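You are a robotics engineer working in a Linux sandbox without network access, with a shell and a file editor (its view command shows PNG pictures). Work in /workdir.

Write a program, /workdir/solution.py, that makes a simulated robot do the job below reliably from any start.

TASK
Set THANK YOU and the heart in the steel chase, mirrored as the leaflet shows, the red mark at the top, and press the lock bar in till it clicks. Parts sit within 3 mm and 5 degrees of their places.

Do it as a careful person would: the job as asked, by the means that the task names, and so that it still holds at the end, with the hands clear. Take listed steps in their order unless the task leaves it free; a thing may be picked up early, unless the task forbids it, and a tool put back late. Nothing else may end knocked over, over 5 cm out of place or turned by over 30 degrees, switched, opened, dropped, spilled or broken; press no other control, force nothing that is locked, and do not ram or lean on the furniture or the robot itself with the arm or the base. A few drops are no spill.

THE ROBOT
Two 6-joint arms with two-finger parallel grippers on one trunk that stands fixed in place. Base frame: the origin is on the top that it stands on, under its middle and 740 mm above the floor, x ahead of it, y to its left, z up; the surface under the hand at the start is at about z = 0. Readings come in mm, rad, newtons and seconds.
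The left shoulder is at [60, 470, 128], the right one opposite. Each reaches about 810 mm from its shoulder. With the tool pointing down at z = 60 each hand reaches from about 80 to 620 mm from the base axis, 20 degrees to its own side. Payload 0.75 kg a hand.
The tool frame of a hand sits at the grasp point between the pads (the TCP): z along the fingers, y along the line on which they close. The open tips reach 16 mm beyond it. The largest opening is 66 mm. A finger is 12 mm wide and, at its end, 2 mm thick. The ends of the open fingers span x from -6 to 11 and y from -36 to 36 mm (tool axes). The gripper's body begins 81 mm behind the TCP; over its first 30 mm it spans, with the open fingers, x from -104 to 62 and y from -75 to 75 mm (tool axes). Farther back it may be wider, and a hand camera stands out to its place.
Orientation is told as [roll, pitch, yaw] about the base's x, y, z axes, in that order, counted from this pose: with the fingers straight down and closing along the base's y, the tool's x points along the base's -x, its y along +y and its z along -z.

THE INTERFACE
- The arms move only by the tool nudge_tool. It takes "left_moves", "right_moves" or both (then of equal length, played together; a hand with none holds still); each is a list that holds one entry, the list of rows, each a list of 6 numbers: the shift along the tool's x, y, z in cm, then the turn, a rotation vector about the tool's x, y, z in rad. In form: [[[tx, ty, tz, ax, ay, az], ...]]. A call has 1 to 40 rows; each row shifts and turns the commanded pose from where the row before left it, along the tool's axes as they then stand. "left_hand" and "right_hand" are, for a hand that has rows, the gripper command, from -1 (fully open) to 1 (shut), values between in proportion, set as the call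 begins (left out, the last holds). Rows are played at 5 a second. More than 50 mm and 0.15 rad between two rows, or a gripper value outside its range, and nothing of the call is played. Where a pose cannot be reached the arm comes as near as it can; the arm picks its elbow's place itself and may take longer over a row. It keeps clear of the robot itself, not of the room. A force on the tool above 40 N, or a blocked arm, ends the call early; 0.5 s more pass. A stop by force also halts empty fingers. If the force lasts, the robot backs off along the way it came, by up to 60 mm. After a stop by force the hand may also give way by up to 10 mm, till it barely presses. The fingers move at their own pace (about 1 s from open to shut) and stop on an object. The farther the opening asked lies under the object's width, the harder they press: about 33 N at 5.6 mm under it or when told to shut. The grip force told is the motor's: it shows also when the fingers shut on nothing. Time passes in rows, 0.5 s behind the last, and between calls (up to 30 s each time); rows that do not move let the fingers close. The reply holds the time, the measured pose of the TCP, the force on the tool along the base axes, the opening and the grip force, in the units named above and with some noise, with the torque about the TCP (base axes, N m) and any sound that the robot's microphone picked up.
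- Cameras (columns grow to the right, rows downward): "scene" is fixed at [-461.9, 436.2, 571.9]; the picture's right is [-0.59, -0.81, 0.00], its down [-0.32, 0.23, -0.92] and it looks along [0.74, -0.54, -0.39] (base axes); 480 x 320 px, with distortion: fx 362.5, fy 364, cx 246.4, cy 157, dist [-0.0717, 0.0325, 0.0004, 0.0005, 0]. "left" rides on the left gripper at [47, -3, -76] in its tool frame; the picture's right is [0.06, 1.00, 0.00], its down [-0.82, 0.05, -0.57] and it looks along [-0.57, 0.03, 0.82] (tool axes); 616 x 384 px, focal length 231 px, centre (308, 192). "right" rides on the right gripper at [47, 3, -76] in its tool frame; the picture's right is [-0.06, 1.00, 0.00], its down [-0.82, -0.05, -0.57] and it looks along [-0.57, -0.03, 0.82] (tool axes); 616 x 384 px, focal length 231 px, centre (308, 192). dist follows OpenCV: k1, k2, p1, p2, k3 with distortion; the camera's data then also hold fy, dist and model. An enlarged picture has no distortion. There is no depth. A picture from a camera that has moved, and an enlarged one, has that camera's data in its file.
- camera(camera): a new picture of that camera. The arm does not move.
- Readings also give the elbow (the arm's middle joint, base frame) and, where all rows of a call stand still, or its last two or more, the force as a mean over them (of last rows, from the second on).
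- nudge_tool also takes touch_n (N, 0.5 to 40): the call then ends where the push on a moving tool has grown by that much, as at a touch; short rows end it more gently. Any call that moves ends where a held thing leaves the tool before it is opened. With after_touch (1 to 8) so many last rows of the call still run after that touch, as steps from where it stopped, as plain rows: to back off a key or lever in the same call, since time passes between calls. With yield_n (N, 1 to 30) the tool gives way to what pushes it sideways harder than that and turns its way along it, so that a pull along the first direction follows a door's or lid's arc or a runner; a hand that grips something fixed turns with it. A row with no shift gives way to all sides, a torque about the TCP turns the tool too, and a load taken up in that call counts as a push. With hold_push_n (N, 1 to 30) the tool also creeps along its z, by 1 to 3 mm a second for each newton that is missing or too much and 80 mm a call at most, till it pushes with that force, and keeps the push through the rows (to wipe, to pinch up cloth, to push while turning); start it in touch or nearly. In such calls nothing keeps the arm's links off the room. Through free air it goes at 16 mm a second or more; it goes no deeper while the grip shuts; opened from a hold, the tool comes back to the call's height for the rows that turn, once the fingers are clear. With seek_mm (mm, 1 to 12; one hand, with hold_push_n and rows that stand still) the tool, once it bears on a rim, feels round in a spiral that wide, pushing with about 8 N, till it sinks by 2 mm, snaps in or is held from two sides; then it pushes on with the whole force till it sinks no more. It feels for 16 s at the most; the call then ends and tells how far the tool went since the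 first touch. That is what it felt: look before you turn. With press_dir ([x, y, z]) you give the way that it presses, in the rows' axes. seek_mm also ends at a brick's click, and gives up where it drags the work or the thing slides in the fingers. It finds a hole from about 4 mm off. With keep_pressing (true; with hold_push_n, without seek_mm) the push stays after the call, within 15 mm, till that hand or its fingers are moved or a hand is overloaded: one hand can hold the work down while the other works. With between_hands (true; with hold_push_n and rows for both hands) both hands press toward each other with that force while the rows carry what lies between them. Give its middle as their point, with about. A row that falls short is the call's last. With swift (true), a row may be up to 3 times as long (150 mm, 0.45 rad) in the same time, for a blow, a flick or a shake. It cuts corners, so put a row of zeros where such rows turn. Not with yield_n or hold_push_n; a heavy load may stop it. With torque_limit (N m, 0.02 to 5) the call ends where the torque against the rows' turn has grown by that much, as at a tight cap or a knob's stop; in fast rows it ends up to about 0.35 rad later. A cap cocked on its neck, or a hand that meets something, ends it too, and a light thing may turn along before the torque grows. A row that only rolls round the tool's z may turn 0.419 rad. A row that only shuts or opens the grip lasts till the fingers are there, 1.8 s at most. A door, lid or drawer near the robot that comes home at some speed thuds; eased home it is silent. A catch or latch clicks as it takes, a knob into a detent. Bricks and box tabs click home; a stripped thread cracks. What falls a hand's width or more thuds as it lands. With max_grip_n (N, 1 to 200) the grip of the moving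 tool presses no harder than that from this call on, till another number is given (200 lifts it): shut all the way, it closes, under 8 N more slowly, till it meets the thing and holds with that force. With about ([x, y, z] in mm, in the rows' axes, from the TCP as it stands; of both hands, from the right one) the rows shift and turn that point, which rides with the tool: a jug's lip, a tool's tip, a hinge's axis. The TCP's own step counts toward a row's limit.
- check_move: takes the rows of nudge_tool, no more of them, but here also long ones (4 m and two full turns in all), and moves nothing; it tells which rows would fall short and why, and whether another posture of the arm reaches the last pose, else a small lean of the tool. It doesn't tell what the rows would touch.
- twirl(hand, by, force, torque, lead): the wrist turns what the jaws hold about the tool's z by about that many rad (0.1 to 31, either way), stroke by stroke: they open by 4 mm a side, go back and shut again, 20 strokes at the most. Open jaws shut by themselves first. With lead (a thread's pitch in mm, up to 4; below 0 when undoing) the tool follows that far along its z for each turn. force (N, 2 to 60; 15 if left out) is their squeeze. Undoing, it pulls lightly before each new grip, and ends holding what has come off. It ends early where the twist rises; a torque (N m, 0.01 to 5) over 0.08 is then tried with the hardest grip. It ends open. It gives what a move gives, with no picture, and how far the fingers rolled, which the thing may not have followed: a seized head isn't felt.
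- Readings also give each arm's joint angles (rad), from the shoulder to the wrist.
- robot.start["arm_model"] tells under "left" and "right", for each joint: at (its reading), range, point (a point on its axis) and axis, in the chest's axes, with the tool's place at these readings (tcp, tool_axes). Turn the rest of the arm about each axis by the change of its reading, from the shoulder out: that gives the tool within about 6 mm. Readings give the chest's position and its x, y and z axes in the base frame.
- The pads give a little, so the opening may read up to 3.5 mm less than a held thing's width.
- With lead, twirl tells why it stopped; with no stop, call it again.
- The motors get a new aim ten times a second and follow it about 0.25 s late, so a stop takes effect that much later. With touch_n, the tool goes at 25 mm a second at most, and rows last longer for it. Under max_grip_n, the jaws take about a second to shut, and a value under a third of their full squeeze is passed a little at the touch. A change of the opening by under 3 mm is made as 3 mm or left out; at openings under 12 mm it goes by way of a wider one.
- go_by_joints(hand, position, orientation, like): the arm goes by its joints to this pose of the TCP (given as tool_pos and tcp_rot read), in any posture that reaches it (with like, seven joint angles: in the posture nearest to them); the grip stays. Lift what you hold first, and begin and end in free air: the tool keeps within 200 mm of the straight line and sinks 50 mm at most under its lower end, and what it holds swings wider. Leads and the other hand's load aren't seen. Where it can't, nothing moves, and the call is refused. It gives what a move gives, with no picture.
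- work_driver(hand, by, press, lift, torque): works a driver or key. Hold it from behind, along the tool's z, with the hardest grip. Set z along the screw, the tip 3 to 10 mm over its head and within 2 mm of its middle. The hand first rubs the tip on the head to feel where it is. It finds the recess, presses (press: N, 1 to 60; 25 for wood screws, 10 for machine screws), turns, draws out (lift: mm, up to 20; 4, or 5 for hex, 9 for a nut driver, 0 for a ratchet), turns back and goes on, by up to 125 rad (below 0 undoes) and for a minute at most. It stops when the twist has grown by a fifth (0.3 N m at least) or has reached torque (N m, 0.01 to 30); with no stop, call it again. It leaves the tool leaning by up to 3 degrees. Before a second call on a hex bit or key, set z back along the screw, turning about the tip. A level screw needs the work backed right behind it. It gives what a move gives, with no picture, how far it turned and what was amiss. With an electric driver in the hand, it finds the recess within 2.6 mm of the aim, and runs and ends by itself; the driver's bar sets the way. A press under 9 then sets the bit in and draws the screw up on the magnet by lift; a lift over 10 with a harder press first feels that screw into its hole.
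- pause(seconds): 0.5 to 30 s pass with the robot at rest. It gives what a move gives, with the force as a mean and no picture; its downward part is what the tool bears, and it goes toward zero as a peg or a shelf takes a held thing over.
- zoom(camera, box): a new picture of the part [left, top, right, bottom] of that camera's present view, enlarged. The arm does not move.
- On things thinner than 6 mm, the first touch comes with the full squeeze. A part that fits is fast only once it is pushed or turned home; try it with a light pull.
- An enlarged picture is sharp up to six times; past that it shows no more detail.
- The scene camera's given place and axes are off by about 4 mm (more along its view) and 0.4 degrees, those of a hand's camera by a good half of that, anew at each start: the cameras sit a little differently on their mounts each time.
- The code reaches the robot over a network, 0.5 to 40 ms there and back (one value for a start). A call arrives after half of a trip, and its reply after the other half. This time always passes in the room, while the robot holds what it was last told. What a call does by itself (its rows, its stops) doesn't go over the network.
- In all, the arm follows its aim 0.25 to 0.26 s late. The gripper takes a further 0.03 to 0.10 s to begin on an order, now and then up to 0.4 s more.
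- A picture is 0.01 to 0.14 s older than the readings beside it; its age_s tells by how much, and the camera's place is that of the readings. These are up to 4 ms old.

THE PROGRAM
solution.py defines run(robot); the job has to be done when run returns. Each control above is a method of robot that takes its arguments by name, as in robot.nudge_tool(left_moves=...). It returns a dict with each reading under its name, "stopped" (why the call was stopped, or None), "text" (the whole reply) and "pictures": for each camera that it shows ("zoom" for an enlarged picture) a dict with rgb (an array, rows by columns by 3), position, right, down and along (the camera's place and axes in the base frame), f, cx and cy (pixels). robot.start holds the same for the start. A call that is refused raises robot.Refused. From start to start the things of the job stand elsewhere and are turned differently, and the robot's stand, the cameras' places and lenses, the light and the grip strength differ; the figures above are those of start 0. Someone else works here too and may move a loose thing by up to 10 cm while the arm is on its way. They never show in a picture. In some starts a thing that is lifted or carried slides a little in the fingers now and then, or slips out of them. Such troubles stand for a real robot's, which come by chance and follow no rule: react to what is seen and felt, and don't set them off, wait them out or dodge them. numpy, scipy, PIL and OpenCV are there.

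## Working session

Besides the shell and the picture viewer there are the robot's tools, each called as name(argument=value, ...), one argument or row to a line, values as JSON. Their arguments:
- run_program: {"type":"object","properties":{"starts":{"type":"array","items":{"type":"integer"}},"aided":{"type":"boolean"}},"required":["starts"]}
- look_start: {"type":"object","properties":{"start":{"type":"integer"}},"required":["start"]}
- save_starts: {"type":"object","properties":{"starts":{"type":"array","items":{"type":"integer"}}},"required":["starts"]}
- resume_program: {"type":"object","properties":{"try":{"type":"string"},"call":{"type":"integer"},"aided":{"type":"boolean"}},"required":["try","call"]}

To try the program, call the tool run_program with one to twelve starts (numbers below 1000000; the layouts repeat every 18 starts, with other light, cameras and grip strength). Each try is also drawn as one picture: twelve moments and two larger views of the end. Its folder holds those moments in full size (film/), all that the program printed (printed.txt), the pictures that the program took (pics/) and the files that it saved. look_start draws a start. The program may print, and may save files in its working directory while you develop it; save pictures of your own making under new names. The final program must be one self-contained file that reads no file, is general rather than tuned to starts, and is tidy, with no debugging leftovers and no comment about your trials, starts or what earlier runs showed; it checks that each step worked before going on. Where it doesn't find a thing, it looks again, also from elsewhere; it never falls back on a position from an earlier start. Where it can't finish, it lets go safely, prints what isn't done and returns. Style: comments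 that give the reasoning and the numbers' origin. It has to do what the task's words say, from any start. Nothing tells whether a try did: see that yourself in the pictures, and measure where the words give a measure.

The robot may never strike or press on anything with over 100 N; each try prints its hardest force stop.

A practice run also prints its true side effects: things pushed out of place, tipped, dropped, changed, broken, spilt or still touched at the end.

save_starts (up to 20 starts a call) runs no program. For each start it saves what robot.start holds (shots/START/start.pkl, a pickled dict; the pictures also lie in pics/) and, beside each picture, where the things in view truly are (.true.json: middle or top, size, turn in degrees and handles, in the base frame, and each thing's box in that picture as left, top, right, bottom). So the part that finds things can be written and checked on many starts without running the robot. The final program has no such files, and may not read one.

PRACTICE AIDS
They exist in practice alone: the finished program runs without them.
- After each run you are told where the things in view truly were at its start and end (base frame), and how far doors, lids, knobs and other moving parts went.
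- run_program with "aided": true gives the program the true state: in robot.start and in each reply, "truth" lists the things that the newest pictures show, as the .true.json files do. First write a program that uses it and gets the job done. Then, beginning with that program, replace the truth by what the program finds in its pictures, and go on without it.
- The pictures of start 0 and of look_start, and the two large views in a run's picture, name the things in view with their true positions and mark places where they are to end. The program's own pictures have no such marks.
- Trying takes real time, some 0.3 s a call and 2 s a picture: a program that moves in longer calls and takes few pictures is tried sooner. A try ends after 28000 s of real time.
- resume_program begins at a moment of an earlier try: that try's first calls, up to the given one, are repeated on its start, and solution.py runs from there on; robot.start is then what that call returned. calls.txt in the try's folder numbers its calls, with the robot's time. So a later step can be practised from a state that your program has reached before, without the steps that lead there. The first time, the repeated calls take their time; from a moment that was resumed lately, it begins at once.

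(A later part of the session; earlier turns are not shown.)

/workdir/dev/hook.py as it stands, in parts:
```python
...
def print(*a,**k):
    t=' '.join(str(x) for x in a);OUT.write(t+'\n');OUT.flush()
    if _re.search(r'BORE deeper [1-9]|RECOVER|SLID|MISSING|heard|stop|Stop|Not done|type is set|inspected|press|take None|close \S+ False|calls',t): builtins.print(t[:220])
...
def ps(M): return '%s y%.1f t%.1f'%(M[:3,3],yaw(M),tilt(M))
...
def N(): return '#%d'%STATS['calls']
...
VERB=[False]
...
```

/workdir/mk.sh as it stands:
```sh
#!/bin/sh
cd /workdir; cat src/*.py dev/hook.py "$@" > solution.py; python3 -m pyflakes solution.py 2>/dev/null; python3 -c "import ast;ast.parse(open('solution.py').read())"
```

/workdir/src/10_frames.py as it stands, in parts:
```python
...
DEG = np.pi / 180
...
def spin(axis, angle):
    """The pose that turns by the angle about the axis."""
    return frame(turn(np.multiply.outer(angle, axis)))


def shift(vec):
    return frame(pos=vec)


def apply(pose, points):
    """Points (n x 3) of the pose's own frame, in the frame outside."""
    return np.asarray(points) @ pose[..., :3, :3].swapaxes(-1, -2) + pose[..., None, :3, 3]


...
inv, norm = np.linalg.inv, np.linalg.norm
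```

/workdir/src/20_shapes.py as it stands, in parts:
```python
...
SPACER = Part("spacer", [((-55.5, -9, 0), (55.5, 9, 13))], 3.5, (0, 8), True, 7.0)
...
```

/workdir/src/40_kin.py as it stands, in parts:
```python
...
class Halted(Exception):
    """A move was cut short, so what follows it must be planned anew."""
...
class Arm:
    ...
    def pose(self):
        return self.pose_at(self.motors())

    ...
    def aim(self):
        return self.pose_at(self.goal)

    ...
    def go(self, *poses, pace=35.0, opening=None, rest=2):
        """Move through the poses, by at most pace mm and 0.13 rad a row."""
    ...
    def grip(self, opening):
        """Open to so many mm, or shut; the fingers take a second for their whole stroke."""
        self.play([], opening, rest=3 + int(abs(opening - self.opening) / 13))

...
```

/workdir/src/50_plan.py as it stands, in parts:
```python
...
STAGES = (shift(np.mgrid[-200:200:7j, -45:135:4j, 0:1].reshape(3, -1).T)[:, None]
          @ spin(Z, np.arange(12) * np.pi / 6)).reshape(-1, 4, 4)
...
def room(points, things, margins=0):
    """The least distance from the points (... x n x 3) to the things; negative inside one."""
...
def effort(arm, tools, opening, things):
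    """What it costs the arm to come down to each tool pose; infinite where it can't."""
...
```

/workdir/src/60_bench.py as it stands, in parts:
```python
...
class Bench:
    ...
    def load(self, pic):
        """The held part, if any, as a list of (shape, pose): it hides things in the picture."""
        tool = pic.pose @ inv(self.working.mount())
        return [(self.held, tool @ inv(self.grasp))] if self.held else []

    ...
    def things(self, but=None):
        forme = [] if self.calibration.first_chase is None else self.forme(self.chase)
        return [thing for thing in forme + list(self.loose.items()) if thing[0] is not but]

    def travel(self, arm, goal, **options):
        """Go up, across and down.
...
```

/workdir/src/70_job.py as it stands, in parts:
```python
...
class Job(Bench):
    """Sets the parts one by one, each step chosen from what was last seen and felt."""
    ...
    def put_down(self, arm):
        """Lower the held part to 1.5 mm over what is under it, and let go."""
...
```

```bash
cd /workdir; for s in 69 62 71 66; do echo == $s; grep -v "aim \[" runs/035_start$s/trace.txt | cut -c1-230; done
```

```text
== 69
 #1 cal left fingers True 1.00/123 innov [-0.3 -1.5 -3.   0.   0.  -0.2] 
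 #10 cal left chase True 0.90/1059 innov [ 0.8  2.2  2.2 -2.7  2.9 -0. ] chase [274.9 -53.4   9. ] y-91.9 t0.0
 #14 cal left chase True 0.79/1071 innov [ 1.2 -1.7  2.3 -0.4 -0.5 -0. ] chase [274.5 -51.7   9. ] y-91.8 t0.0
 #22 cal right chase True 0.90/1101 innov [18.5  0.8 -5.2 -0.6 -0.5 -2.3] chase [278.2 -49.8   9. ] y-91.3 t0.0
 #24 cal right chase True 0.99/1038 innov [-1.5  3.2  2.5  0.3 -0.1 -0.1] chase [286.4 -46.4   8.9] y-90.3 t0.0
 #29 cal right chase True 0.82/1068 innov [-0.4 -2.1 -0.3 -0.4  0.4 -0.2] chase [284.7 -47.4   8.6] y-90.4 t0.0
#93 located sp[372, 82, 13] t2 O[273, 141, 18] t0 N[455, 102, 15] t0 H[467, -32, 17] t0 T[124, -69, 8] t0 he[228, -155, 20] t0 U[290, -220, 17] t0 Y[243, 242, 16] t0 K[22, -219, 6] t0 A[264, -349, 20] t0 lo[440, -170, 17] t88
#93 plan spacer 0.8 left final tip [0.  0.  8.3] lean 15.0 cl [-0.0, -1.0, -0.0]
#96 close spacer True [371.2  83.   13.8] y149.6 t0.1 TRUE [373.0, 79.0, 16.0] y150 t0
#104 take ('spacer', 'tip [-0.1 -0.6  7.3] lean 15.1 cl [0.0, -1.0, 0.0]') 16.8 last fit 1.00 [ 0.3 -0.4  0.7  0.3  0.7  0.1]
#105 FAULT stop drop 105.26258374379903 [240.  151.5  44.5] y89.9 t67.5
#109 RECOVER None
#111 check 0  MISSING ['spacer']
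#113 located O[274, 140, 18] t0 N[455, 102, 15] t0 H[468, -32, 16] t0 T[124, -69, 8] t0 he[228, -155, 20] t0 U[290, -220, 17] t0 Y[247, 242, 19] t0 K[22, -219, 6] t0 A[264, -349, 20] t0 lo[440, -170, 17] t88 sp[243, 154, 14] t2
#113 plan spacer inf
#113 plan spacer 5.0 left final tip [0.  0.  8.9] lean 22.5 cl [0.0, 1.0, 0.0]
#115 close spacer True [241.1 154.9  13.8] y79.5 t1.6 TRUE [245.0, 152.0, 16.0] y80 t0
#115 plan spacer 5.2 left stage [300.3  85.9   8.6] y179.7 t0.0 tip [1.2 0.  8.1] lean 37.5 cl [0.0, 1.0, 0.0]
#126 take ('spacer', 'tip [1.4 0.6 7.3] lean 37.1 cl [0.0, 1.0, -0.0]') 16.8 last fit 1.00 [-0.7 -0.7  0.2  0.2  0.2  0.1]
Stopped (SystemError): dev done
#127 release spacer miss [-1.  -1.1  0.2  0.2  0.1 -0.3] F [0.8, -1.4, 2.8]
Not done: the T isn't seen at its place; the H isn't seen at its place; the A isn't seen at its place; the N isn't seen at its place; the K isn't seen at its place; the spacer isn't seen at its place; the Y isn't seen at its place
{'calls': 130, 'pics': 45}
== 62
 #1 cal left fingers True 0.98/123 innov [ 0.   0.5 -4.3  0.1  0.  -0.3] 
 #4 cal right fingers True 0.98/120 innov [-2.4 -0.4  3.3  0.  -0.   0.1] 
 #10 cal left chase True 0.91/1059 innov [-2.1 -0.9 -0.7 -0.8 -2.  -0.2] chase [281.2 -50.9   8.9] y-91.5 t0.0
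 #14 cal left chase True 0.85/1059 innov [ 2.  -0.9  1.4 -0.3 -0.4  0. ] chase [280.9 -49.9   9. ] y-90.3 t0.0
 #22 cal right chase True 0.86/1086 innov [-5.1  7.3 -0.1  2.   1.3  1.8] chase [281.4 -48.6   8.7] y-89.6 t0.0
#63 located sp[452, 53, 15] t0 O[106, -24, 9] t8 he[113, -120, 9] t0 lo[445, -95, 19] t83 K[106, -225, 8] t0 A[260, -204, 19] t0 H[327, -208, 20] t0 T[239, 268, 19] t0 Y[191, 217, 18] t0 U[227, -416, 16] t0 N[446, -188, 20] t0
#63 plan spacer 2.2 left final tip [0.  0.  8.9] lean 22.5 cl [-0.0, -1.0, -0.0]
#66 close spacer True [453.   54.2  15. ] y21.8 t5.7 TRUE [458.0, 53.0, 16.0] y-159 t0
#74 take ('spacer', 'tip [ 0.5 -0.5  7.5] lean 15.0 cl [0.01, 1.0, -0.0]') 16.8 last fit 1.00 [-0.7 -1.2  1.7  0.   2.3 -0.4]
#76 FAULT stop drop 5.375519371104211 [234.3 149.7  45.3] y60.2 t67.7
#80 RECOVER None
#82 check 0  MISSING ['spacer']
#84 located O[106, -24, 9] t8 he[113, -120, 9] t0 lo[445, -95, 19] t83 K[106, -225, 8] t0 A[260, -204, 19] t0 H[327, -208, 20] t0 T[241, 268, 17] t0 Y[193, 218, 17] t0 U[227, -416, 16] t0 N[446, -188, 20] t0 sp[232, 151, 13] t0
#86 close spacer True [230.5 151.   13.1] y63.2 t0.7 TRUE [237.0, 149.0, 16.0] y-117 t0
#88 take None 32.0 last fit 0.07 [ 0.3 -0.3 -0.2  0.   0.1  0.1]
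#90 close spacer True [211.1  94.9  12.5] y63.2 t0.2 TRUE [218.0, 94.0, 16.0] y-117 t0
#92 close spacer True [212.8  95.3  14.1] y63.2 t0.9 TRUE [218.0, 94.0, 16.0] y-117 t0
#101 take ('spacer', 'tip [0.3 0.1 8.2] lean 15.3 cl [-0.0, -1.0, -0.0]') 16.8 last fit 1.00 [-1.7  0.1  0.1 -0.3 -0.6  0.1]
Stopped (SystemError): dev done
#103 release spacer miss [-0.7 -0.1 -1.1 -0.2 -0.  -0.3] F [-1.4, 4.8, -0.5]
Not done: the T isn't seen at its place; the H isn't seen at its place; the A isn't seen at its place; the N isn't seen at its place; the K isn't seen at its place; the spacer isn't seen at its place; the Y isn't seen at its place
{'calls': 106, 'pics': 36}
== 71
 #1 cal left fingers True 1.00/123 innov [ 2.5  2.1  1.8 -0.1 -0.1 -0. ] 
 #4 cal right fingers True 0.99/123 innov [ 2.1 -0.4  0.5  0.1 -0.1 -0. ] 
 #10 cal right chase True 0.77/1086 innov [ 2.1  2.4 -6.3 -1.8 -0.1  0.4] chase [291.2  -3.7   9. ] y-90.4 t0.0
 #12 cal right chase True 0.93/1056 innov [-2.1  0.5  0.8 -0.3  0.  -0.1] chase [293.3   0.7   9. ] y-89.6 t0.0
 #14 cal right chase True 0.82/990 innov [ 1.3  1.5  1.4  0.2  0.  -0.1] chase [294.   -1.9   8.7] y-89.5 t0.0
 #22 cal left chase True 0.91/1107 innov [ -9.1 -16.7   0.8  -2.6  -0.2   0.5] chase [285.5   1.1   8.5] y-88.4 t0.0
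 #24 cal left chase True 0.91/1008 innov [-1.6 -1.2  1.9 -0.3 -0.2  0.1] chase [289.2  -0.4   8.4] y-89.1 t0.0
 #26 cal left chase True 0.83/1050 innov [ 2.1 -1.3  1.6 -0.1 -0.3 -0.1] chase [285.3   2.    8.4] y-88.7 t0.0
 #31 cal left chase True 0.73/882 innov [ 0.4 -0.3 -2.5 -0.7  0.5 -0.2] chase [283.7   3.3   8.3] y-88.6 t0.0
#62 located H[394, -77, 16] t0 A[182, -13, 18] t0 N[399, 83, 18] t0 U[242, -126, 16] t0 K[237, -352, 18] t0 he[234, -284, 23] t0 sp[346, 169, 15] t0 T[296, 282, 20] t0 O[233, 315, 18] t0 Y[162, 254, 14] t22 lo[483, -196, 17] t98
#62 plan spacer 0.4 left final tip [0.  0.  7.7] lean 7.5 cl [-0.0, -1.0, -0.0]
#65 close spacer True [346.1 169.6  15. ] y95.0 t1.2 TRUE [350.0, 165.0, 16.0] y93 t0
#67 take None 32.0 last fit 0.10 [ 0.2  0.   0.   0.2  0.  -1. ]
#69 close spacer True [284.  170.5  14.7] y96.6 t0.4 TRUE [288.0, 168.0, 16.0] y95 t0
#71 close spacer True [284.2 171.8  15.1] y96.7 t0.5 TRUE [288.0, 168.0, 16.0] y95 t0
#78 take ('spacer', 'tip [-0.   0.1  5.7] lean 7.6 cl [-0.0, -1.0, -0.0]') 16.9 last fit 1.00 [-0.1 -0.3  0.2  0.5 -0.2  0. ]
#79 FAULT stop drop 5.148712390770693 [233.6 202.4  44.4] y91.6 t67.8
#83 RECOVER None
#85 check 0  MISSING ['spacer']
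#87 located H[394, -77, 16] t0 A[182, -13, 18] t0 N[399, 82, 17] t0 U[242, -126, 16] t0 K[237, -352, 18] t0 he[234, -284, 23] t0 T[295, 281, 19] t0 O[232, 316, 16] t0 Y[162, 254, 13] t22 lo[483, -196, 17] t98 sp[239, 205, 13] t3
#89 close spacer True [239.  205.   13.6] y88.3 t3.5 TRUE [244.0, 201.0, 16.0] y87 t0
#96 take ('spacer', 'tip [-0.1  0.1  7.7] lean 7.5 cl [0.0, -1.0, 0.0]') 16.9 last fit 1.00 [-0.1 -0.4  0.6  0.8  0.6 -0.1]
Stopped (SystemError): dev done
#97 release spacer miss [ 0.  -0.3 -0.9 -0.1 -0.3 -0. ] F [0.1, -0.1, 2.9]
Not done: the T isn't seen at its place; the H isn't seen at its place; the A isn't seen at its place; the N isn't seen at its place; the K isn't seen at its place; the spacer isn't seen at its place; the Y isn't seen at its place
{'calls': 100, 'pics': 36}
== 66
 #1 cal left fingers True 1.00/123 innov [ 0.1  0.7  2.8  0.  -0.1 -0. ] 
 #4 cal right fingers True 1.00/123 innov [ 2.1 -1.  -0.7  0.2 -0.1 -0.2] 
 #10 cal right chase True 0.84/1077 innov [ 1.5  1.1 -8.4 -2.8 -1.   0.2] chase [295.3  -4.6   9. ] y-90.1 t0.0
 #12 cal right chase True 0.97/1071 innov [-1.2  1.6  1.8 -0.3  0.  -0. ] chase [299.1   1.6   9. ] y-89.1 t0.0
 #14 cal right chase True 0.82/987 innov [ 1.1  1.8  1.3 -0.  -0.1 -0.1] chase [300.   -1.5   8.7] y-89.6 t0.0
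 #22 cal left chase True 0.86/1002 innov [-0.5 19.8 -6.7  3.3 -1.4 -1. ] chase [296.   -1.3   8.7] y-89.2 t0.0
 #24 cal left chase True 0.89/1029 innov [-0.8  0.4  2.1  0.1 -0.3  0.2] chase [299.   -2.7   8.6] y-89.7 t0.0
#62 located N[423, -42, 19] t0 A[171, 99, 12] t24 sp[488, 78, 16] t3 T[280, 185, 20] t0 he[179, -22, 20] t15 H[438, 148, 16] t0 U[325, -343, 19] t0 Y[145, 220, 9] t0 O[180, 297, 15] t22 K[208, -188, 19] t3 lo[436, -186, 17] t98
#62 plan spacer 1.3 left final tip [0.  0.  8.3] lean 15.0 cl [0.0, 1.0, 0.0]
#65 close spacer True [488.   77.4  16.5] y97.6 t3.0 TRUE [476.0, 77.0, 16.0] y97 t0
#72 take ('spacer', 'tip [ 1.4 -0.3  6.1] lean 14.9 cl [-0.01, 1.0, 0.0]') 16.8 last fit 1.00 [-0.9 -0.1  0.2 -0.8  0.5 -0.1]
Stopped (ValueError): matmul: Input operand 0 does not have enough dimensions (has 0, gufunc core with signature (n?,k),(k,m?)->(n?,m?) requires 1)
#74 release spacer miss [ 0.1  0.4 -0.4 -0.1 -0.3 -0.2] F [9.3, -5.3, 0.3]
Not done: the T isn't seen at its place; the H isn't seen at its place; the A isn't seen at its place; the N isn't seen at its place; the K isn't seen at its place; the spacer isn't seen at its place; the Y isn't seen at its place
{'calls': 77, 'pics': 29}
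```

```bash
cd /workdir; cat > dev/fault6.py <<'E'

# fault injection: the spacer is taken first and let go rolled, till it lands on its narrow side
ST={'n':0,'rolled':0}
Job.due=property(lambda s:SPACER)
_dl=Job.deliver
def deliver(s):
    arm=s.working
    if s.held is SPACER and abs(s.grasp[2,1])>0.7: ST['rolled']+=1;VERB[0]=True
    elif s.held is SPACER and (ST['rolled'] or ST['n']>7): raise SystemError('dev done')
    elif s.held is SPACER:
        ang=[60,80,52,88,66,74,45,84][ST['n']];ST['n']+=1
        stages=s.fixtures[1][1]@STAGES;things=s.fixtures+s.things()
        best=(np.inf,None)
        for h in range(10,120,6):
          for a in (ang,-ang):
            goals=shift(h*Z)@stages@spin(X,a*DEG)
            c=effort(arm,goals@s.grasp,30,things)+100*(room(apply(stages,SPACER.edges[:,:3]),s.things())<30)+h/3
            if c.min()<best[0]: best=(c.min(),goals[c.argmin()])
        if best[1] is None: return s.put_down(arm)
        s.travel(arm,best[1]@s.grasp,within=5)
        print(N(),'FAULT stop drop',best[0],ps(arm.pose@inv(s.grasp)))
        if ST['n']%2: arm.grip(40)
        else: arm.grip(66)
        arm.go(arm.aim@shift(-45*Z),pace=46);arm.grip(0);raise Halted('dev drop')
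    _dl(s);VERB[0]=False
Job.deliver=deliver
E
./mk.sh dev/fault6.py; echo ok
```

```text
ok
```

run_program(
  starts=[71,63,64],
  aided=true,
)

```text
start 71: the program ran to its end; ended at 711 s after 212 calls; force stops 0; side effects: none; picture: runs/036_start71/film.png
truly, at the start (base frame, mm): letter t block middle [302.0, 277.0, 21.0], turned 113.0 degrees; letter h block middle [396.0, -84.0, 21.0], turned 34.0 degrees; letter a block middle [182.0, -15.0, 21.0], turned -102.0 degrees; letter n block middle [400.0, 79.0, 21.0], turned -14.0 degrees; letter k block middle [233.0, -354.0, 21.0], turned -97.0 degrees; letter y block middle [168.0, 252.0, 17.0], turned -91.0 degrees; letter o block middle [240.0, 311.0, 21.0], turned -94.0 degrees; letter u block middle [243.0, -130.0, 21.0], turned -137.0 degrees; heart block middle [232.0, -287.0, 21.0], turned 178.0 degrees; spacer bar middle [350.0, 165.0, 16.0], turned 93.0 degrees; lock bar middle [483.0, -202.0, 16.0], turned -93.0 degrees; steel chase middle [285.0, 0.0, 18.0], turned -90.0 degrees; wood type board middle [360.0, 0.0, 5.0], turned -90.0 degrees; wood type leaflet middle [637.0, 0.0, 133.0], turned -90.0 degrees
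truly, at the end (base frame, mm): letter t block middle [302.0, 277.0, 21.0], turned 113.0 degrees; letter h block middle [396.0, -84.0, 21.0], turned 34.0 degrees; letter a block middle [182.0, -15.0, 21.0], turned -102.0 degrees; letter n block middle [400.0, 79.0, 21.0], turned -14.0 degrees; letter k block middle [233.0, -354.0, 21.0], turned -97.0 degrees; letter y block middle [168.0, 252.0, 17.0], turned -91.0 degrees; letter o block middle [240.0, 311.0, 21.0], turned -94.0 degrees; letter u block middle [243.0, -130.0, 21.0], turned -137.0 degrees; heart block middle [232.0, -287.0, 21.0], turned 178.0 degrees; spacer bar middle [245.0, 203.0, 16.0], turned 89.0 degrees; lock bar middle [483.0, -202.0, 16.0], turned -93.0 degrees; squishy toy middle [300.0, -741.0, 186.0]; coin dish middle [450.0, -760.0, 167.0], turned 0.0 degrees; steel chase middle [285.0, 0.0, 18.0], turned -90.0 degrees
#73 FAULT stop drop 9.774838910165556 [234.5 202.7  22.5] y91.4 t59.5
#77 RECOVER None
#79 check 0  MISSING ['spacer']
#93 FAULT stop drop 26.448264376758527 [235.  201.7  65.4] y91.0 t79.8
#97 RECOVER None
#99 check 0  MISSING ['spacer']
#111 FAULT stop drop 6.92657576620671 [354.7 205.9  17.8] y-178.7 t51.8
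#115 RECOVER None
#117 check 0  MISSING ['spacer']
#129 FAULT stop drop 33.91332796015353 [234.4 202.7  84.6] y-88.8 t87.9
#133 RECOVER spacer
#134 FAULT stop drop 16.068277346147475 [234.1 203.9  36.2] y-88.9 t65.7
#138 RECOVER None
#140 check 0  MISSING ['spacer']
#153 FAULT stop drop 21.529965190178732 [236.  202.4  53.8] y91.3 t74.0
#157 RECOVER None
#159 check 0  MISSING ['spacer']
#171 FAULT stop drop 5.875993563484417 [416.5 141.3  18.8] y-178.5 t44.5
#175 RECOVER None
#178 check 0  MISSING ['spacer']
#190 FAULT stop drop 29.783349802312976 [234.7 202.8  70.7] y-88.6 t83.7
#194 RECOVER None
#196 check 0  MISSING ['spacer']
Stopped (SystemError): dev done
Not done: the T isn't seen at its place; the H isn't seen at its place; the A isn't seen at its place; the N isn't seen at its place; the K isn't seen at its place; the spacer isn't seen at its place; the Y isn't seen at
{'calls': 212, 'pics': 57}

start 63: the program ran to its end; ended at 666 s after 228 calls; force stops 2, the hardest at 46 N; side effects: none; picture: runs/036_start63/film.png
truly, at the start (base frame, mm): letter t block middle [156.0, 215.0, 10.0], turned 149.0 degrees; letter h block middle [448.0, -23.0, 21.0], turned 29.0 degrees; letter a block middle [219.0, -261.0, 21.0], turned -49.0 degrees; letter n block middle [491.0, -148.0, 21.0], turned -123.0 degrees; letter k block middle [203.0, -378.0, 21.0], turned 107.0 degrees; letter y block middle [284.0, 273.0, 21.0], turned -33.0 degrees; letter o block middle [190.0, 109.0, 21.0], turned 104.0 degrees; heart block middle [174.0, -147.0, 19.0], turned -36.0 degrees; spacer bar middle [393.0, 96.0, 16.0], turned -132.0 degrees; lock bar middle [432.0, -237.0, 16.0], turned 35.0 degrees; squishy toy middle [300.0, -791.0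, 186.0]; steel chase middle [285.0, -50.0, 18.0], turned -90.0 degrees; wood type board middle [360.0, -50.0, 5.0], turned -90.0 degrees; coin dish middle [450.0, -810.0, 167.0], turned 0.0 degrees
truly, at the end (base frame, mm): letter t block middle [156.0, 215.0, 10.0], turned 149.0 degrees; letter h block middle [448.0, -23.0, 21.0], turned 29.0 degrees; letter a block middle [219.0, -261.0, 21.0], turned -48.0 degrees; letter n block middle [491.0, -148.0, 21.0], turned -123.0 degrees; letter k block middle [203.0, -378.0, 21.0], turned 107.0 degrees; letter y block middle [284.0, 273.0, 21.0], turned -33.0 degrees; letter o block middle [189.0, 105.0, 21.0], turned 102.0 degrees; heart block middle [174.0, -147.0, 19.0], turned -36.0 degrees; spacer bar middle [244.0, 163.0, 16.0], turned 116.0 degrees; lock bar middle [432.0, -237.0, 16.0], turned 35.0 degrees; steel chase middle [285.0, -50.0, 18.0], turned -90.0 degrees; wood type board middle [360.0, -50.0, 5.0], turned -90.0 degrees; wood type leaflet middle [637.0, -50.0, 133.0], turned -90.0 degrees
#95 inspected [160.  209.4   6.9] []
#95 inspected [152.2 212.2  46.7] []
#95 inspected [164.7 234.8  46.7] []
#95 inspected [310.9 333.8  25.7] []
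#95 inspected [466.  343.9  15. ] []
#95 inspected [ 250.8 -106.    49.5] []
#95 inspected [498.9 338.2  36.5] []
#108 FAULT stop drop 15.047048915800618 [306.2 148.3  36.1] y119.4 t59.6
#112 RECOVER None
#114 check 0  MISSING ['spacer']
#126 FAULT stop drop 27.221953227829925 [243.9 146.8  66.6] y119.6 t79.8
#130 RECOVER None
#132 check 0  MISSING ['spacer']
#144 FAULT stop drop 8.497452490336936 [247.4 145.6  24. ] y-60.6 t51.7
#148 RECOVER None
#150 check 0  MISSING ['spacer']
#163 FAULT stop drop 33.93184290069201 [245.4 146.2  84.9] y119.3 t87.7
#167 RECOVER None
#172 check 0  MISSING ['spacer']
#196 close spacer False False TRUE [244.0, 163.0, 16.0] y116 t0
   [207 nudge_tool] ['stopped in row 13 (right hand): the arm was blocked (hand on the other arm); the commanded pose is now the measured one']
   [209 nudge_tool] ['stopped in row 7 (right hand): the force on the tool passed its limit at 45 N (the readings are from after the stop) (hand on the other arm); the commanded pose is now the measured one']
   [215 nudge_tool] ['stopped in row 12 (right hand): the force on the tool passed its limit at 46 N (the readings are from after the stop) (hand on the other arm); the commanded pose is now the measured one']
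Stopped (Unfinished): the right arm can't get away from where it stands
Not done: the T isn't seen at its place; the H isn't seen at its place; the A isn't seen at its place; the N isn't seen at its place; the K isn't seen at its place; the spacer isn't seen at its place; the Y isn't seen at
{'calls': 215, 'pics': 63}

start 64: the program ran to its end; ended at 765 s after 241 calls; force stops 0; side effects: none; picture: runs/036_start64/film.png
truly, at the start (base frame, mm): letter t block middle [294.0, 238.0, 21.0], turned -119.0 degrees; letter h block middle [462.0, 14.0, 21.0], turned -31.0 degrees; letter a block middle [259.0, -215.0, 21.0], turned 37.0 degrees; letter n block middle [426.0, 111.0, 21.0], turned 67.0 degrees; letter k block middle [164.0, -45.0, 16.0], turned 119.0 degrees; letter y block middle [319.0, 297.0, 21.0], turned -144.0 degrees; letter o block middle [270.0, 176.0, 21.0], turned 10.0 degrees; letter u block middle [322.0, -285.0, 21.0], turned -46.0 degrees; heart block middle [175.0, -153.0, 20.0], turned 157.0 degrees; spacer bar middle [436.0, 217.0, 16.0], turned 167.0 degrees; lock bar middle [445.0, -206.0, 16.0], turned -177.0 degrees; steel chase middle [285.0, 0.0, 18.0], turned -90.0 degrees; wood type board middle [360.0, 0.0, 5.0], turned -90.0 degrees; wood type leaflet middle [637.0, 0.0, 133.0], turned -90.0 degrees
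truly, at the end (base frame, mm): letter t block middle [294.0, 238.0, 21.0], turned -119.0 degrees; letter h block middle [462.0, 14.0, 21.0], turned -31.0 degrees; letter a block middle [259.0, -215.0, 21.0], turned 37.0 degrees; letter n block middle [426.0, 111.0, 21.0], turned 67.0 degrees; letter k block middle [164.0, -45.0, 16.0], turned 119.0 degrees; letter y block middle [319.0, 297.0, 21.0], turned -144.0 degrees; letter o block middle [270.0, 176.0, 21.0], turned 10.0 degrees; letter u block middle [322.0, -285.0, 21.0], turned -47.0 degrees; heart block middle [175.0, -153.0, 20.0], turned 157.0 degrees; spacer bar middle [362.0, 137.0, 16.0], turned 120.0 degrees; lock bar middle [445.0, -206.0, 16.0], turned -177.0 degrees; squishy toy middle [300.0, -741.0, 186.0]; coin dish middle [450.0, -760.0, 167.0], turned 0.0 degrees; steel chase middle [285.0, 0.0, 18.0], turned -90.0 degrees
#73 FAULT stop drop 13.368672846294695 [415.9 204.6  34.9] y150.5 t59.9
#77 RECOVER None
#79 check 0  MISSING ['spacer']
#93 FAULT stop drop 30.451457662607147 [355.4 204.7  77.5] y-89.6 t79.5
#97 RECOVER None
#99 check 0  MISSING ['spacer']
#113 FAULT stop drop 8.376826066409937 [414.5 206.2  24.5] y150.5 t51.6
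#117 RECOVER None
#119 check 0  MISSING ['spacer']
#133 FAULT stop drop 35.93569659769178 [416.  204.9  88.9] y-29.5 t87.6
#137 RECOVER None
#139 check 0  MISSING ['spacer']
#151 FAULT stop drop 18.193106321505518 [414.7 205.9  46.5] y0.3 t65.7
#155 RECOVER None
#157 check 0  MISSING ['spacer']
#169 FAULT stop drop 24.956637473988955 [415.5 205.8  61.2] y-30.1 t73.9
#173 RECOVER None
#175 check 0  MISSING ['spacer']
#187 FAULT stop drop 5.81764760527868 [413.4 204.7  18.5] y150.6 t44.5
#191 RECOVER None
#193 check 0  MISSING ['spacer']
#205 FAULT stop drop 33.15462290831434 [415.3 205.2  86.1] y-29.8 t83.8
#209 RECOVER None
#211 check 0  MISSING ['spacer']
Stopped (SystemError): dev done
Not done: the T isn't seen at its place; the H isn't seen at its place; the A isn't seen at its place; the N isn't seen at its place; the K isn't seen at its place; the spacer isn't seen at its place; the Y isn't seen at
{'calls': 241, 'pics': 64}
```

```bash
cd /workdir; for s in 71 63 64; do echo == $s; grep -v " cal " runs/036_start$s/trace.txt | sed 's/located.*\(sp\[[^]]*\] t[0-9]*\).*/located \1/' | cut -c1-200; done
```

```text
== 71
#62 located sp[347, 169, 15] t0
#62 plan spacer 0.4 left final tip [0.  0.  7.7] lean 7.5 cl [-0.0, -1.0, -0.0]
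#65 close spacer True [346.8 169.8  15.5] y94.9 t1.4 TRUE [350.0, 165.0, 16.0] y93 t0
#72 take ('spacer', 'tip [ 0.7 -0.8  8.4] lean 7.5 cl [-0.0, -1.0, 0.0]') 16.9 last fit 1.00 [ 0.1 -0.3  0.2  0.5  0.1 -0. ]
#73 FAULT stop drop 9.774838910165556 [234.5 202.7  22.5] y91.4 t59.5
#77 RECOVER None
#79 check 0  MISSING ['spacer']
#81 located sp[234, 204, 14] t0
#83 close spacer True [234.1 204.8  13.3] y90.9 t2.2 TRUE [239.0, 201.0, 16.0] y89 t0
#92 take ('spacer', 'tip [-0.3 -0.6  8. ] lean 7.7 cl [-0.0, -1.0, -0.0]') 16.9 last fit 1.00 [-0.2 -0.4  0.9  0.6  0.7 -0.2]
#93 FAULT stop drop 26.448264376758527 [235.  201.7  65.4] y91.0 t79.8
#97 RECOVER None
#99 check 0  MISSING ['spacer']
#101 located sp[241, 206, 13] t0
#103 close spacer True [240.6 205.6  12.9] y84.8 t0.7 TRUE [246.0, 202.0, 16.0] y83 t0
#110 take ('spacer', 'tip [-0.8  1.   8.4] lean 7.6 cl [-0.0, -1.0, 0.0]') 16.9 last fit 1.00 [ 0.2 -0.1  1.2  0.5 -0.3 -0. ]
#111 FAULT stop drop 6.92657576620671 [354.7 205.9  17.8] y-178.7 t51.8
#115 RECOVER None
#117 check 0  MISSING ['spacer']
#119 located sp[357, 204, 14] t0
#121 close spacer True [356.  204.3  14.3] y1.4 t0.7 TRUE [360.0, 199.0, 16.0] y-180 t0
#128 take ('spacer', 'tip [-1.3 -0.   6.5] lean 7.2 cl [0.0, 1.0, -0.0]') 16.9 last fit 1.00 [-0.   0.   0.6  0.3 -0.1  0.1]
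#129 FAULT stop drop 33.91332796015353 [234.4 202.7  84.6] y-88.8 t87.9
#133 RECOVER spacer
#134 FAULT stop drop 16.068277346147475 [234.1 203.9  36.2] y-88.9 t65.7
#138 RECOVER None
#140 check 0  MISSING ['spacer']
#142 located sp[241, 204, 13] t0
#144 close spacer True [240.5 204.4  13. ] y87.3 t0.6 TRUE [244.0, 201.0, 16.0] y86 t0
#152 take ('spacer', 'tip [-0.6  0.6  7.3] lean 7.4 cl [-0.01, -1.0, -0.0]') 16.9 last fit 1.00 [ 0.1 -0.1  0.8  0.8 -0.2  0.1]
#153 FAULT stop drop 21.529965190178732 [236.  202.4  53.8] y91.3 t74.0
#157 RECOVER None
#159 check 0  MISSING ['spacer']
#161 located sp[240, 206, 13] t0
#163 close spacer True [239.6 206.3  13.7] y87.1 t0.7 TRUE [244.0, 203.0, 16.0] y86 t0
#170 take ('spacer', 'tip [1.3 0.8 6.8] lean 7.3 cl [0.0, -1.0, -0.01]') 16.9 last fit 1.00 [ 0.3 -0.   0.1  0.6  0.2  0.1]
#171 FAULT stop drop 5.875993563484417 [416.5 141.3  18.8] y-178.5 t44.5
#175 RECOVER None
#178 check 0  MISSING ['spacer']
#180 located sp[418, 137, 14] t0
#182 close spacer True [417.5 137.3  15. ] y1.4 t2.0 TRUE [420.0, 132.0, 16.0] y180 t0
#189 take ('spacer', 'tip [-0.4  0.7  7.2] lean 7.5 cl [-0.0, 1.0, 0.0]') 16.9 last fit 1.00 [-0.2 -0.1  0.2  0.4  0.1 -0.1]
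#190 FAULT stop drop 29.783349802312976 [234.7 202.8  70.7] y-88.6 t83.7
#194 RECOVER None
#196 check 0  MISSING ['spacer']
#198 located sp[241, 206, 12] t1
#200 close spacer True [241.  205.8  13.4] y90.7 t0.5 TRUE [244.0, 204.0, 16.0] y89 t0
#208 take ('spacer', 'tip [-0.1  1.2  6.6] lean 7.7 cl [0.0, -1.0, -0.0]') 16.9 last fit 1.00 [-0.1 -0.1  0.3  0.7 -0.   0.1]
Stopped (SystemError): dev done
#209 release spacer miss [-0.3 -0.7 -0.5  0.1  0.1  0. ] F [1.6, -1.6, 3.0]
Not done: the T isn't seen at its place; the H isn't seen at its place; the A isn't seen at its place; the N isn't seen at its place; the K isn't seen at its place; the spacer isn't seen at its place;
{'calls': 212, 'pics': 57}
== 63
#95 inspected [160.  209.4   6.9] []
#95 inspected [152.2 212.2  46.7] []
#95 inspected [164.7 234.8  46.7] []
#95 inspected [310.9 333.8  25.7] []
#95 inspected [466.  343.9  15. ] []
#95 inspected [ 250.8 -106.    49.5] []
#95 inspected [498.9 338.2  36.5] []
#95 located sp[395, 92, 15] t0
#95 plan spacer 0.7 left final tip [0.  0.  8.3] lean 15.0 cl [0.0, 1.0, 0.0]
#97 close spacer True [395.7  93.4  15.4] y47.8 t1.4 TRUE [393.0, 96.0, 16.0] y-132 t0
#107 take ('spacer', 'tip [0.9 1.3 6.8] lean 15.0 cl [0.0, 1.0, -0.0]') 16.9 last fit 1.00 [ 0.1  0.7 -0.2  0.2 -0.1  0.1]
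#108 FAULT stop drop 15.047048915800618 [306.2 148.3  36.1] y119.4 t59.6
#112 RECOVER None
#114 check 0  MISSING ['spacer']
#116 located sp[304, 145, 13] t0
#118 close spacer True [304.1 145.4  15.1] y113.0 t0.1 TRUE [301.0, 148.0, 16.0] y-66 t0
#125 take ('spacer', 'tip [-0.2 -0.2  8.5] lean 14.8 cl [0.0, -1.0, 0.0]') 16.8 last fit 1.00 [ 0.5  0.1  0.1 -0.4 -0.1 -0.1]
#126 FAULT stop drop 27.221953227829925 [243.9 146.8  66.6] y119.6 t79.8
#130 RECOVER None
#132 check 0  MISSING ['spacer']
#134 located sp[245, 157, 13] t0
#136 close spacer True [243.9 158.   14.5] y113.3 t0.3 TRUE [241.0, 161.0, 16.0] y-66 t0
#143 take ('spacer', 'tip [0.  0.3 7.1] lean 15.0 cl [-0.0, -1.0, -0.0]') 16.8 last fit 1.00 [ 0.4 -0.2  0.3  0.1  0.1 -0.1]
#144 FAULT stop drop 8.497452490336936 [247.4 145.6  24. ] y-60.6 t51.7
#148 RECOVER None
#150 check 0  MISSING ['spacer']
#152 located sp[248, 144, 13] t0
#154 close spacer True [248.5 143.9  13.9] y118.1 t0.6 TRUE [246.0, 147.0, 16.0] y119 t0
#162 take ('spacer', 'tip [0.1 0.2 8.2] lean 15.2 cl [-0.0, -1.0, -0.0]') 16.8 last fit 1.00 [ 0.5 -0.2  1.1  0.7  0.2  0. ]
#163 FAULT stop drop 33.93184290069201 [245.4 146.2  84.9] y119.3 t87.7
#167 RECOVER None
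   [168 nudge_tool] ["left hand out of reach, approached as far as the arm can: row 5 (row 5: the arm would meet the robot's body; short by 5.0 mm and 0.07 rad)"]
   [169 nudge_tool] ["left hand out of reach, approached as far as the arm can: row 1 (row 1: the arm would meet the robot's body; short by 16.0 mm and 0.052 rad)"]
   [170 nudge_tool] ["left hand out of reach, approached as far as the arm can: row 1 (row 1: the arm would meet the robot's body; short by 14.0 mm and 0.052 rad)"]
   [171 nudge_tool] ["left hand out of reach, approached as far as the arm can: row 1 (row 1: the arm would meet the robot's body; short by 13.0 mm and 0.052 rad)"]
#172 check 0  MISSING ['spacer']
   [173 nudge_tool] ["left hand out of reach, approached as far as the arm can: row 4 (row 4: the arm would meet the robot's body; short by 8.0 mm and 0.017 rad)"]
   [174 nudge_tool] ["left hand out of reach, approached as far as the arm can: row 1 (row 1: the arm would meet the robot's body; short by 17.0 mm and 0.07 rad)"]
   [175 nudge_tool] ["left hand out of reach, approached as far as the arm can: row 1 (row 1: the arm would meet the robot's body; short by 12.0 mm and 0.052 rad)"]
   [176 nudge_tool] ["left hand out of reach, approached as far as the arm can: row 1 (row 1: the arm would meet the robot's body; short by 11.0 mm and 0.052 rad)"]
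#187 located sp[317, -51, 17] t88
#187 plan spacer inf
#187 plan spacer 25.4 right stage [ 301.8 -253.5   15.1] y-90.6 t42.0 tip [0.3 2.1 6.5] lean 90.0 cl [-0.0, -0.0, -1.0]
   [188 nudge_tool] ['left hand out of reach, approached as far as the arm can: row 19 (row 19: joint 2 at its end (1 is at the shoulder); short by 14.0 mm and 0.017 rad)']
   [192 nudge_tool] ['right hand out of reach, approached as far as the arm can: row 17 (row 17: the arm would meet the other arm; short by 7.0 mm and 0.035 rad)']
   [193 nudge_tool] ['right hand out of reach, approached as far as the arm can: row 1 (row 1: the arm would meet the other arm; short by 8.0 mm and 0.035 rad)']
   [194 nudge_tool] ['right hand out of reach, approached as far as the arm can: row 1 (row 1: the arm would meet the other arm; short by 9.0 mm and 0.035 rad)']
   [195 nudge_tool] ['right hand out of reach, approached as far as the arm can: row 1 (row 1: the arm would meet the other arm; short by 10.0 mm and 0.035 rad)']
#196 close spacer False False TRUE [244.0, 163.0, 16.0] y116 t0
   [207 nudge_tool] ['stopped in row 13 (right hand): the arm was blocked (hand on the other arm); the commanded pose is now the measured one']
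   [209 nudge_tool] ['stopped in row 7 (right hand): the force on the tool passed its limit at 45 N (the readings are from after the stop) (hand on the other arm); the commanded pose is now the measur
   [215 nudge_tool] ['stopped in row 12 (right hand): the force on the tool passed its limit at 46 N (the readings are from after the stop) (hand on the other arm); the commanded pose is now the measu
Stopped (Unfinished): the right arm can't get away from where it stands
Not done: the T isn't seen at its place; the H isn't seen at its place; the A isn't seen at its place; the N isn't seen at its place; the K isn't seen at its place; the spacer isn't seen at its place;
{'calls': 215, 'pics': 63}
== 64
#62 located sp[434, 220, 16] t0
#62 plan spacer 0.4 left final tip [0.  0.  7.7] lean 7.5 cl [-0.0, -1.0, -0.0]
#65 close spacer True [433.2 220.5  17.2] y168.1 t0.2 TRUE [436.0, 217.0, 16.0] y167 t0
#72 take ('spacer', 'tip [ 0.1 -0.8  7.4] lean 7.6 cl [-0.0, -1.0, -0.0]') 16.8 last fit 1.00 [ 0.5  0.4 -0.1 -0.  -0.2  0.1]
#73 FAULT stop drop 13.368672846294695 [415.9 204.6  34.9] y150.5 t59.9
#77 RECOVER None
#79 check 0  MISSING ['spacer']
#81 located sp[414, 203, 15] t0
#83 close spacer True [413.9 204.2  15.8] y147.0 t0.8 TRUE [417.0, 200.0, 16.0] y146 t0
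#92 take ('spacer', 'tip [0.6 0.  7.7] lean 7.3 cl [-0.0, -1.0, 0.0]') 16.8 last fit 1.00 [0.2 0.4 0.5 0.2 0.3 0. ]
#93 FAULT stop drop 30.451457662607147 [355.4 204.7  77.5] y-89.6 t79.5
#97 RECOVER None
#99 check 0  MISSING ['spacer']
#101 located sp[360, 197, 15] t0
#103 close spacer True [359.1 195.8  16.1] y100.7 t0.5 TRUE [361.0, 193.0, 16.0] y-80 t0
#112 take ('spacer', 'tip [0.3 0.3 6.5] lean 7.3 cl [-0.0, -1.0, -0.0]') 16.8 last fit 1.00 [ 0.1  0.4 -0.2  0.3 -0.1  0. ]
#113 FAULT stop drop 8.376826066409937 [414.5 206.2  24.5] y150.5 t51.6
#117 RECOVER None
#119 check 0  MISSING ['spacer']
#121 located sp[414, 204, 15] t0
#123 close spacer True [413.4 204.5  16.7] y151.1 t0.2 TRUE [415.0, 201.0, 16.0] y-30 t0
#132 take ('spacer', 'tip [ 0.1 -0.3  7.5] lean 7.5 cl [-0.0, -1.0, 0.0]') 16.8 last fit 1.00 [ 0.7  0.2 -0.2 -0.2 -0.1 -0.1]
#133 FAULT stop drop 35.93569659769178 [416.  204.9  88.9] y-29.5 t87.6
#137 RECOVER None
#139 check 0  MISSING ['spacer']
#141 located sp[416, 193, 17] t0
#143 close spacer True [415.1 195.8  15.8] y141.2 t0.9 TRUE [417.0, 192.0, 16.0] y140 t0
#150 take ('spacer', 'tip [-0.7  0.1  7.3] lean 7.6 cl [0.0, -1.0, -0.0]') 16.8 last fit 1.00 [0.5 0.  0.4 0.4 0.3 0.1]
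#151 FAULT stop drop 18.193106321505518 [414.7 205.9  46.5] y0.3 t65.7
#155 RECOVER None
#157 check 0  MISSING ['spacer']
#159 located sp[418, 201, 17] t0
#161 close spacer True [416.1 203.6  16.1] y175.5 t0.9 TRUE [418.0, 200.0, 16.0] y-5 t0
#168 take ('spacer', 'tip [ 0.1 -0.7  7.5] lean 7.5 cl [-0.0, -1.0, -0.0]') 16.8 last fit 1.00 [ 0.7  0.7  0.3 -0.  -0.   0.1]
#169 FAULT stop drop 24.956637473988955 [415.5 205.8  61.2] y-30.1 t73.9
#173 RECOVER None
#175 check 0  MISSING ['spacer']
#177 located sp[417, 200, 17] t0
#179 close spacer True [415.6 202.1  15.6] y150.3 t0.8 TRUE [418.0, 199.0, 16.0] y149 t0
#186 take ('spacer', 'tip [-0.3 -0.1  7.5] lean 7.6 cl [-0.0, -1.0, 0.0]') 16.8 last fit 1.00 [0.6 0.4 0.7 0.1 0.6 0.1]
#187 FAULT stop drop 5.81764760527868 [413.4 204.7  18.5] y150.6 t44.5
#191 RECOVER None
#193 check 0  MISSING ['spacer']
#195 located sp[412, 202, 16] t2
#197 close spacer True [412.4 203.7  16.1] y151.8 t2.6 TRUE [414.0, 200.0, 16.0] y150 t0
#204 take ('spacer', 'tip [0.4 0.9 6.4] lean 7.4 cl [0.0, -1.0, -0.0]') 16.8 last fit 1.00 [ 0.5  0.  -0.3 -0.7  0.4 -0.5]
#205 FAULT stop drop 33.15462290831434 [415.3 205.2  86.1] y-29.8 t83.8
#209 RECOVER None
#211 check 0  MISSING ['spacer']
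#213 located sp[405, 183, 11] t89
#213 plan spacer inf
#213 plan spacer 21.6 left stage [355.6 205.   14.8] y-89.3 t42.0 tip [-0.   2.   6.5] lean 90.0 cl [0.0, 0.0, 1.0]
#215 close spacer True [406.  187.4  17.7] y140.2 t90.0 TRUE [408.0, 184.0, 18.0] y-41 t90
#215 plan spacer 21.6 left stage [356.4 138.3  14.8] y-59.3 t42.0 tip [-0.   2.   6.5] lean 90.0 cl [0.0, 0.0, 1.0]
#222 take ('spacer', 'tip [-0.9  2.8  6. ] lean 89.8 cl [-0.01, -0.0, 1.0]') 12.0 last fit 1.00 [ 0.5  0.1  0.6 -0.1  0.6  0.1]
    #223 l aim [362.7 147.4  45.9] miss [-0.3 -0.   0.5  0.3 -0.2 -0.7] F [ 1.  -1.   1.6] w 12.0
#224 held 1.00/203 tip [-0.2  1.9  6.4] lean 89.5 cl [-0.0, -0.01, 1.0] moved [ 0.5  1.   0.3 -0.8 -0.1  0.4] 
    #225 l aim [362.7 147.4  33.4] miss [ 0.5 -0.5  0.6  0.4 -0.3 -0.4] F [ 1.1 -1.6  3.4] w 12.0
#225 release spacer miss [ 0.5 -0.5  0.6  0.4 -0.3 -0.4] F [1.1, -1.6, 3.4]
    #226 l aim [362.7 147.4  33.4] miss [-0.5 -0.1 -0.6  0.1 -0.1 -0.2] F [ 0.6 -1.6  2.7] w 23.8
    #227 l aim [381.8 158.6  53.5] miss [-0.4 -1.1  0.4  0.  -0.2 -0.1] F [-6.4  2.7  0.6] w 23.8
#227 plan spacer 0.1 left final tip [0.  0.  7.7] lean 7.5 cl [0.0, 1.0, 0.0]
#229 close spacer True [360.1 140.8  15.4] y121.0 t0.6 TRUE [362.0, 137.0, 16.0] y120 t180
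#237 take ('spacer', 'tip [-0.4 -0.8  7.6] lean 7.5 cl [-0.0, -1.0, 0.01]') 16.8 last fit 1.00 [0.5 0.4 0.5 0.5 0.1 0.1]
Stopped (SystemError): dev done
#238 release spacer miss [ 0.4 -0.1 -0.4  0.1 -0.  -0. ] F [0.3, -0.6, 1.4]
Not done: the T isn't seen at its place; the H isn't seen at its place; the A isn't seen at its place; the N isn't seen at its place; the K isn't seen at its place; the spacer isn't seen at its place;
{'calls': 241, 'pics': 64}
```

```bash
cd /workdir; grep -c "out of reach" runs/*/trace.txt runs/*/printed.txt 2>/dev/null | grep -v ":0"; sed -n 160,200p runs/036_start63/calls.txt | cut -c1-260; python3 - <<'E'
import pickle,numpy as np
np.set_printoptions(suppress=True,precision=2)
L=pickle.load(open('runs/036_start63/log.pkl','rb'))
for e in L:
    if e['kind']=='pic' and e['n']>150: print(e['n'],e['h'],e['q'],e['pose'][:3,3])
S=pickle.load(open('shots/0/start.pkl','rb'));print(S['arm_model']['left']['range'],S['arm_model']['left']['at'])
E
```

```text
runs/036_start63/trace.txt:13
160 544.8 s nudge_tool
161 546.7 s nudge_tool
162 548.3 s nudge_tool
163 561.2 s nudge_tool
164 563.5 s nudge_tool
165 564.9 s nudge_tool
166 567.8 s nudge_tool
167 569.3 s nudge_tool
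168 571.1 s nudge_tool
169 571.8 s nudge_tool
170 572.6 s nudge_tool
171 573.3 s nudge_tool
172 573.3 s zoom
173 575.1 s nudge_tool
174 575.8 s nudge_tool
175 576.6 s nudge_tool
176 577.3 s nudge_tool
177 577.4 s zoom
178 583.3 s nudge_tool
179 584.5 s nudge_tool
180 585.6 s nudge_tool
181 586.8 s nudge_tool
182 586.8 s zoom
183 593.4 s nudge_tool
184 594.5 s nudge_tool
185 595.7 s nudge_tool
186 596.8 s nudge_tool
187 596.9 s zoom
188 607.1 s nudge_tool
189 608.2 s nudge_tool
190 609.3 s nudge_tool
191 610.5 s nudge_tool
192 614.4 s nudge_tool
193 615.2 s nudge_tool
194 615.9 s nudge_tool
195 616.7 s nudge_tool
196 616.7 s zoom
197 626.0 s nudge_tool
198 627.2 s nudge_tool
199 628.3 s nudge_tool
200 629.5 s nudge_tool
152 left [-0.8  -0.08  1.59 -0.1   1.5  -2.29] [297.17 161.2  338.98]
154 left [-1.06 -0.09  2.    0.05  1.05  0.07] [206.55 218.3  203.48]
156 left [-1.06  0.08  2.12  0.02  0.69  0.12] [215.81 202.27 113.73]
172 left [-1.73  0.55  1.76  1.17  1.83 -0.92] [ 99.18 132.63 125.94]
177 left [-1.71  0.55  1.71  1.3   1.83 -0.73] [110.56 116.19 151.41]
182 left [-1.73  0.58  1.8   1.21  1.8  -0.9 ] [103.1  137.71 110.24]
187 left [-1.77  0.27  2.07  1.28  1.95 -0.34] [100.51 207.07 216.05]
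196 right [ 0.81  0.06  1.76  0.07  1.18 -0.5 ] [ 305.16 -237.18  220.47]
201 right [ 1.02  0.12  1.32 -0.18  1.59 -1.93] [ 338.14 -150.2   346.02]
206 right [ 1.01  0.08  1.38 -0.14  1.52 -1.99] [ 337.78 -153.28  344.69]
212 right [ 1.04  0.39  1.04 -0.35  1.48 -2.12] [394.61 -72.63 331.47]
214 right [ 1.43  0.2   1.32 -0.15  1.23 -2.73] [170.3   22.09 334.86]
[[-3.05433, 3.05433], [-1.81514, 1.22173], [0.0, 0.0], [0.03491, 3.10669], [-3.05433, 3.05433], [-1.8326, 2.19911], [-3.05433, 3.05433]] [0.94213, 0.51889, 0.0, 0.77161, -0.00035, 1.86506, 0.93864]
```

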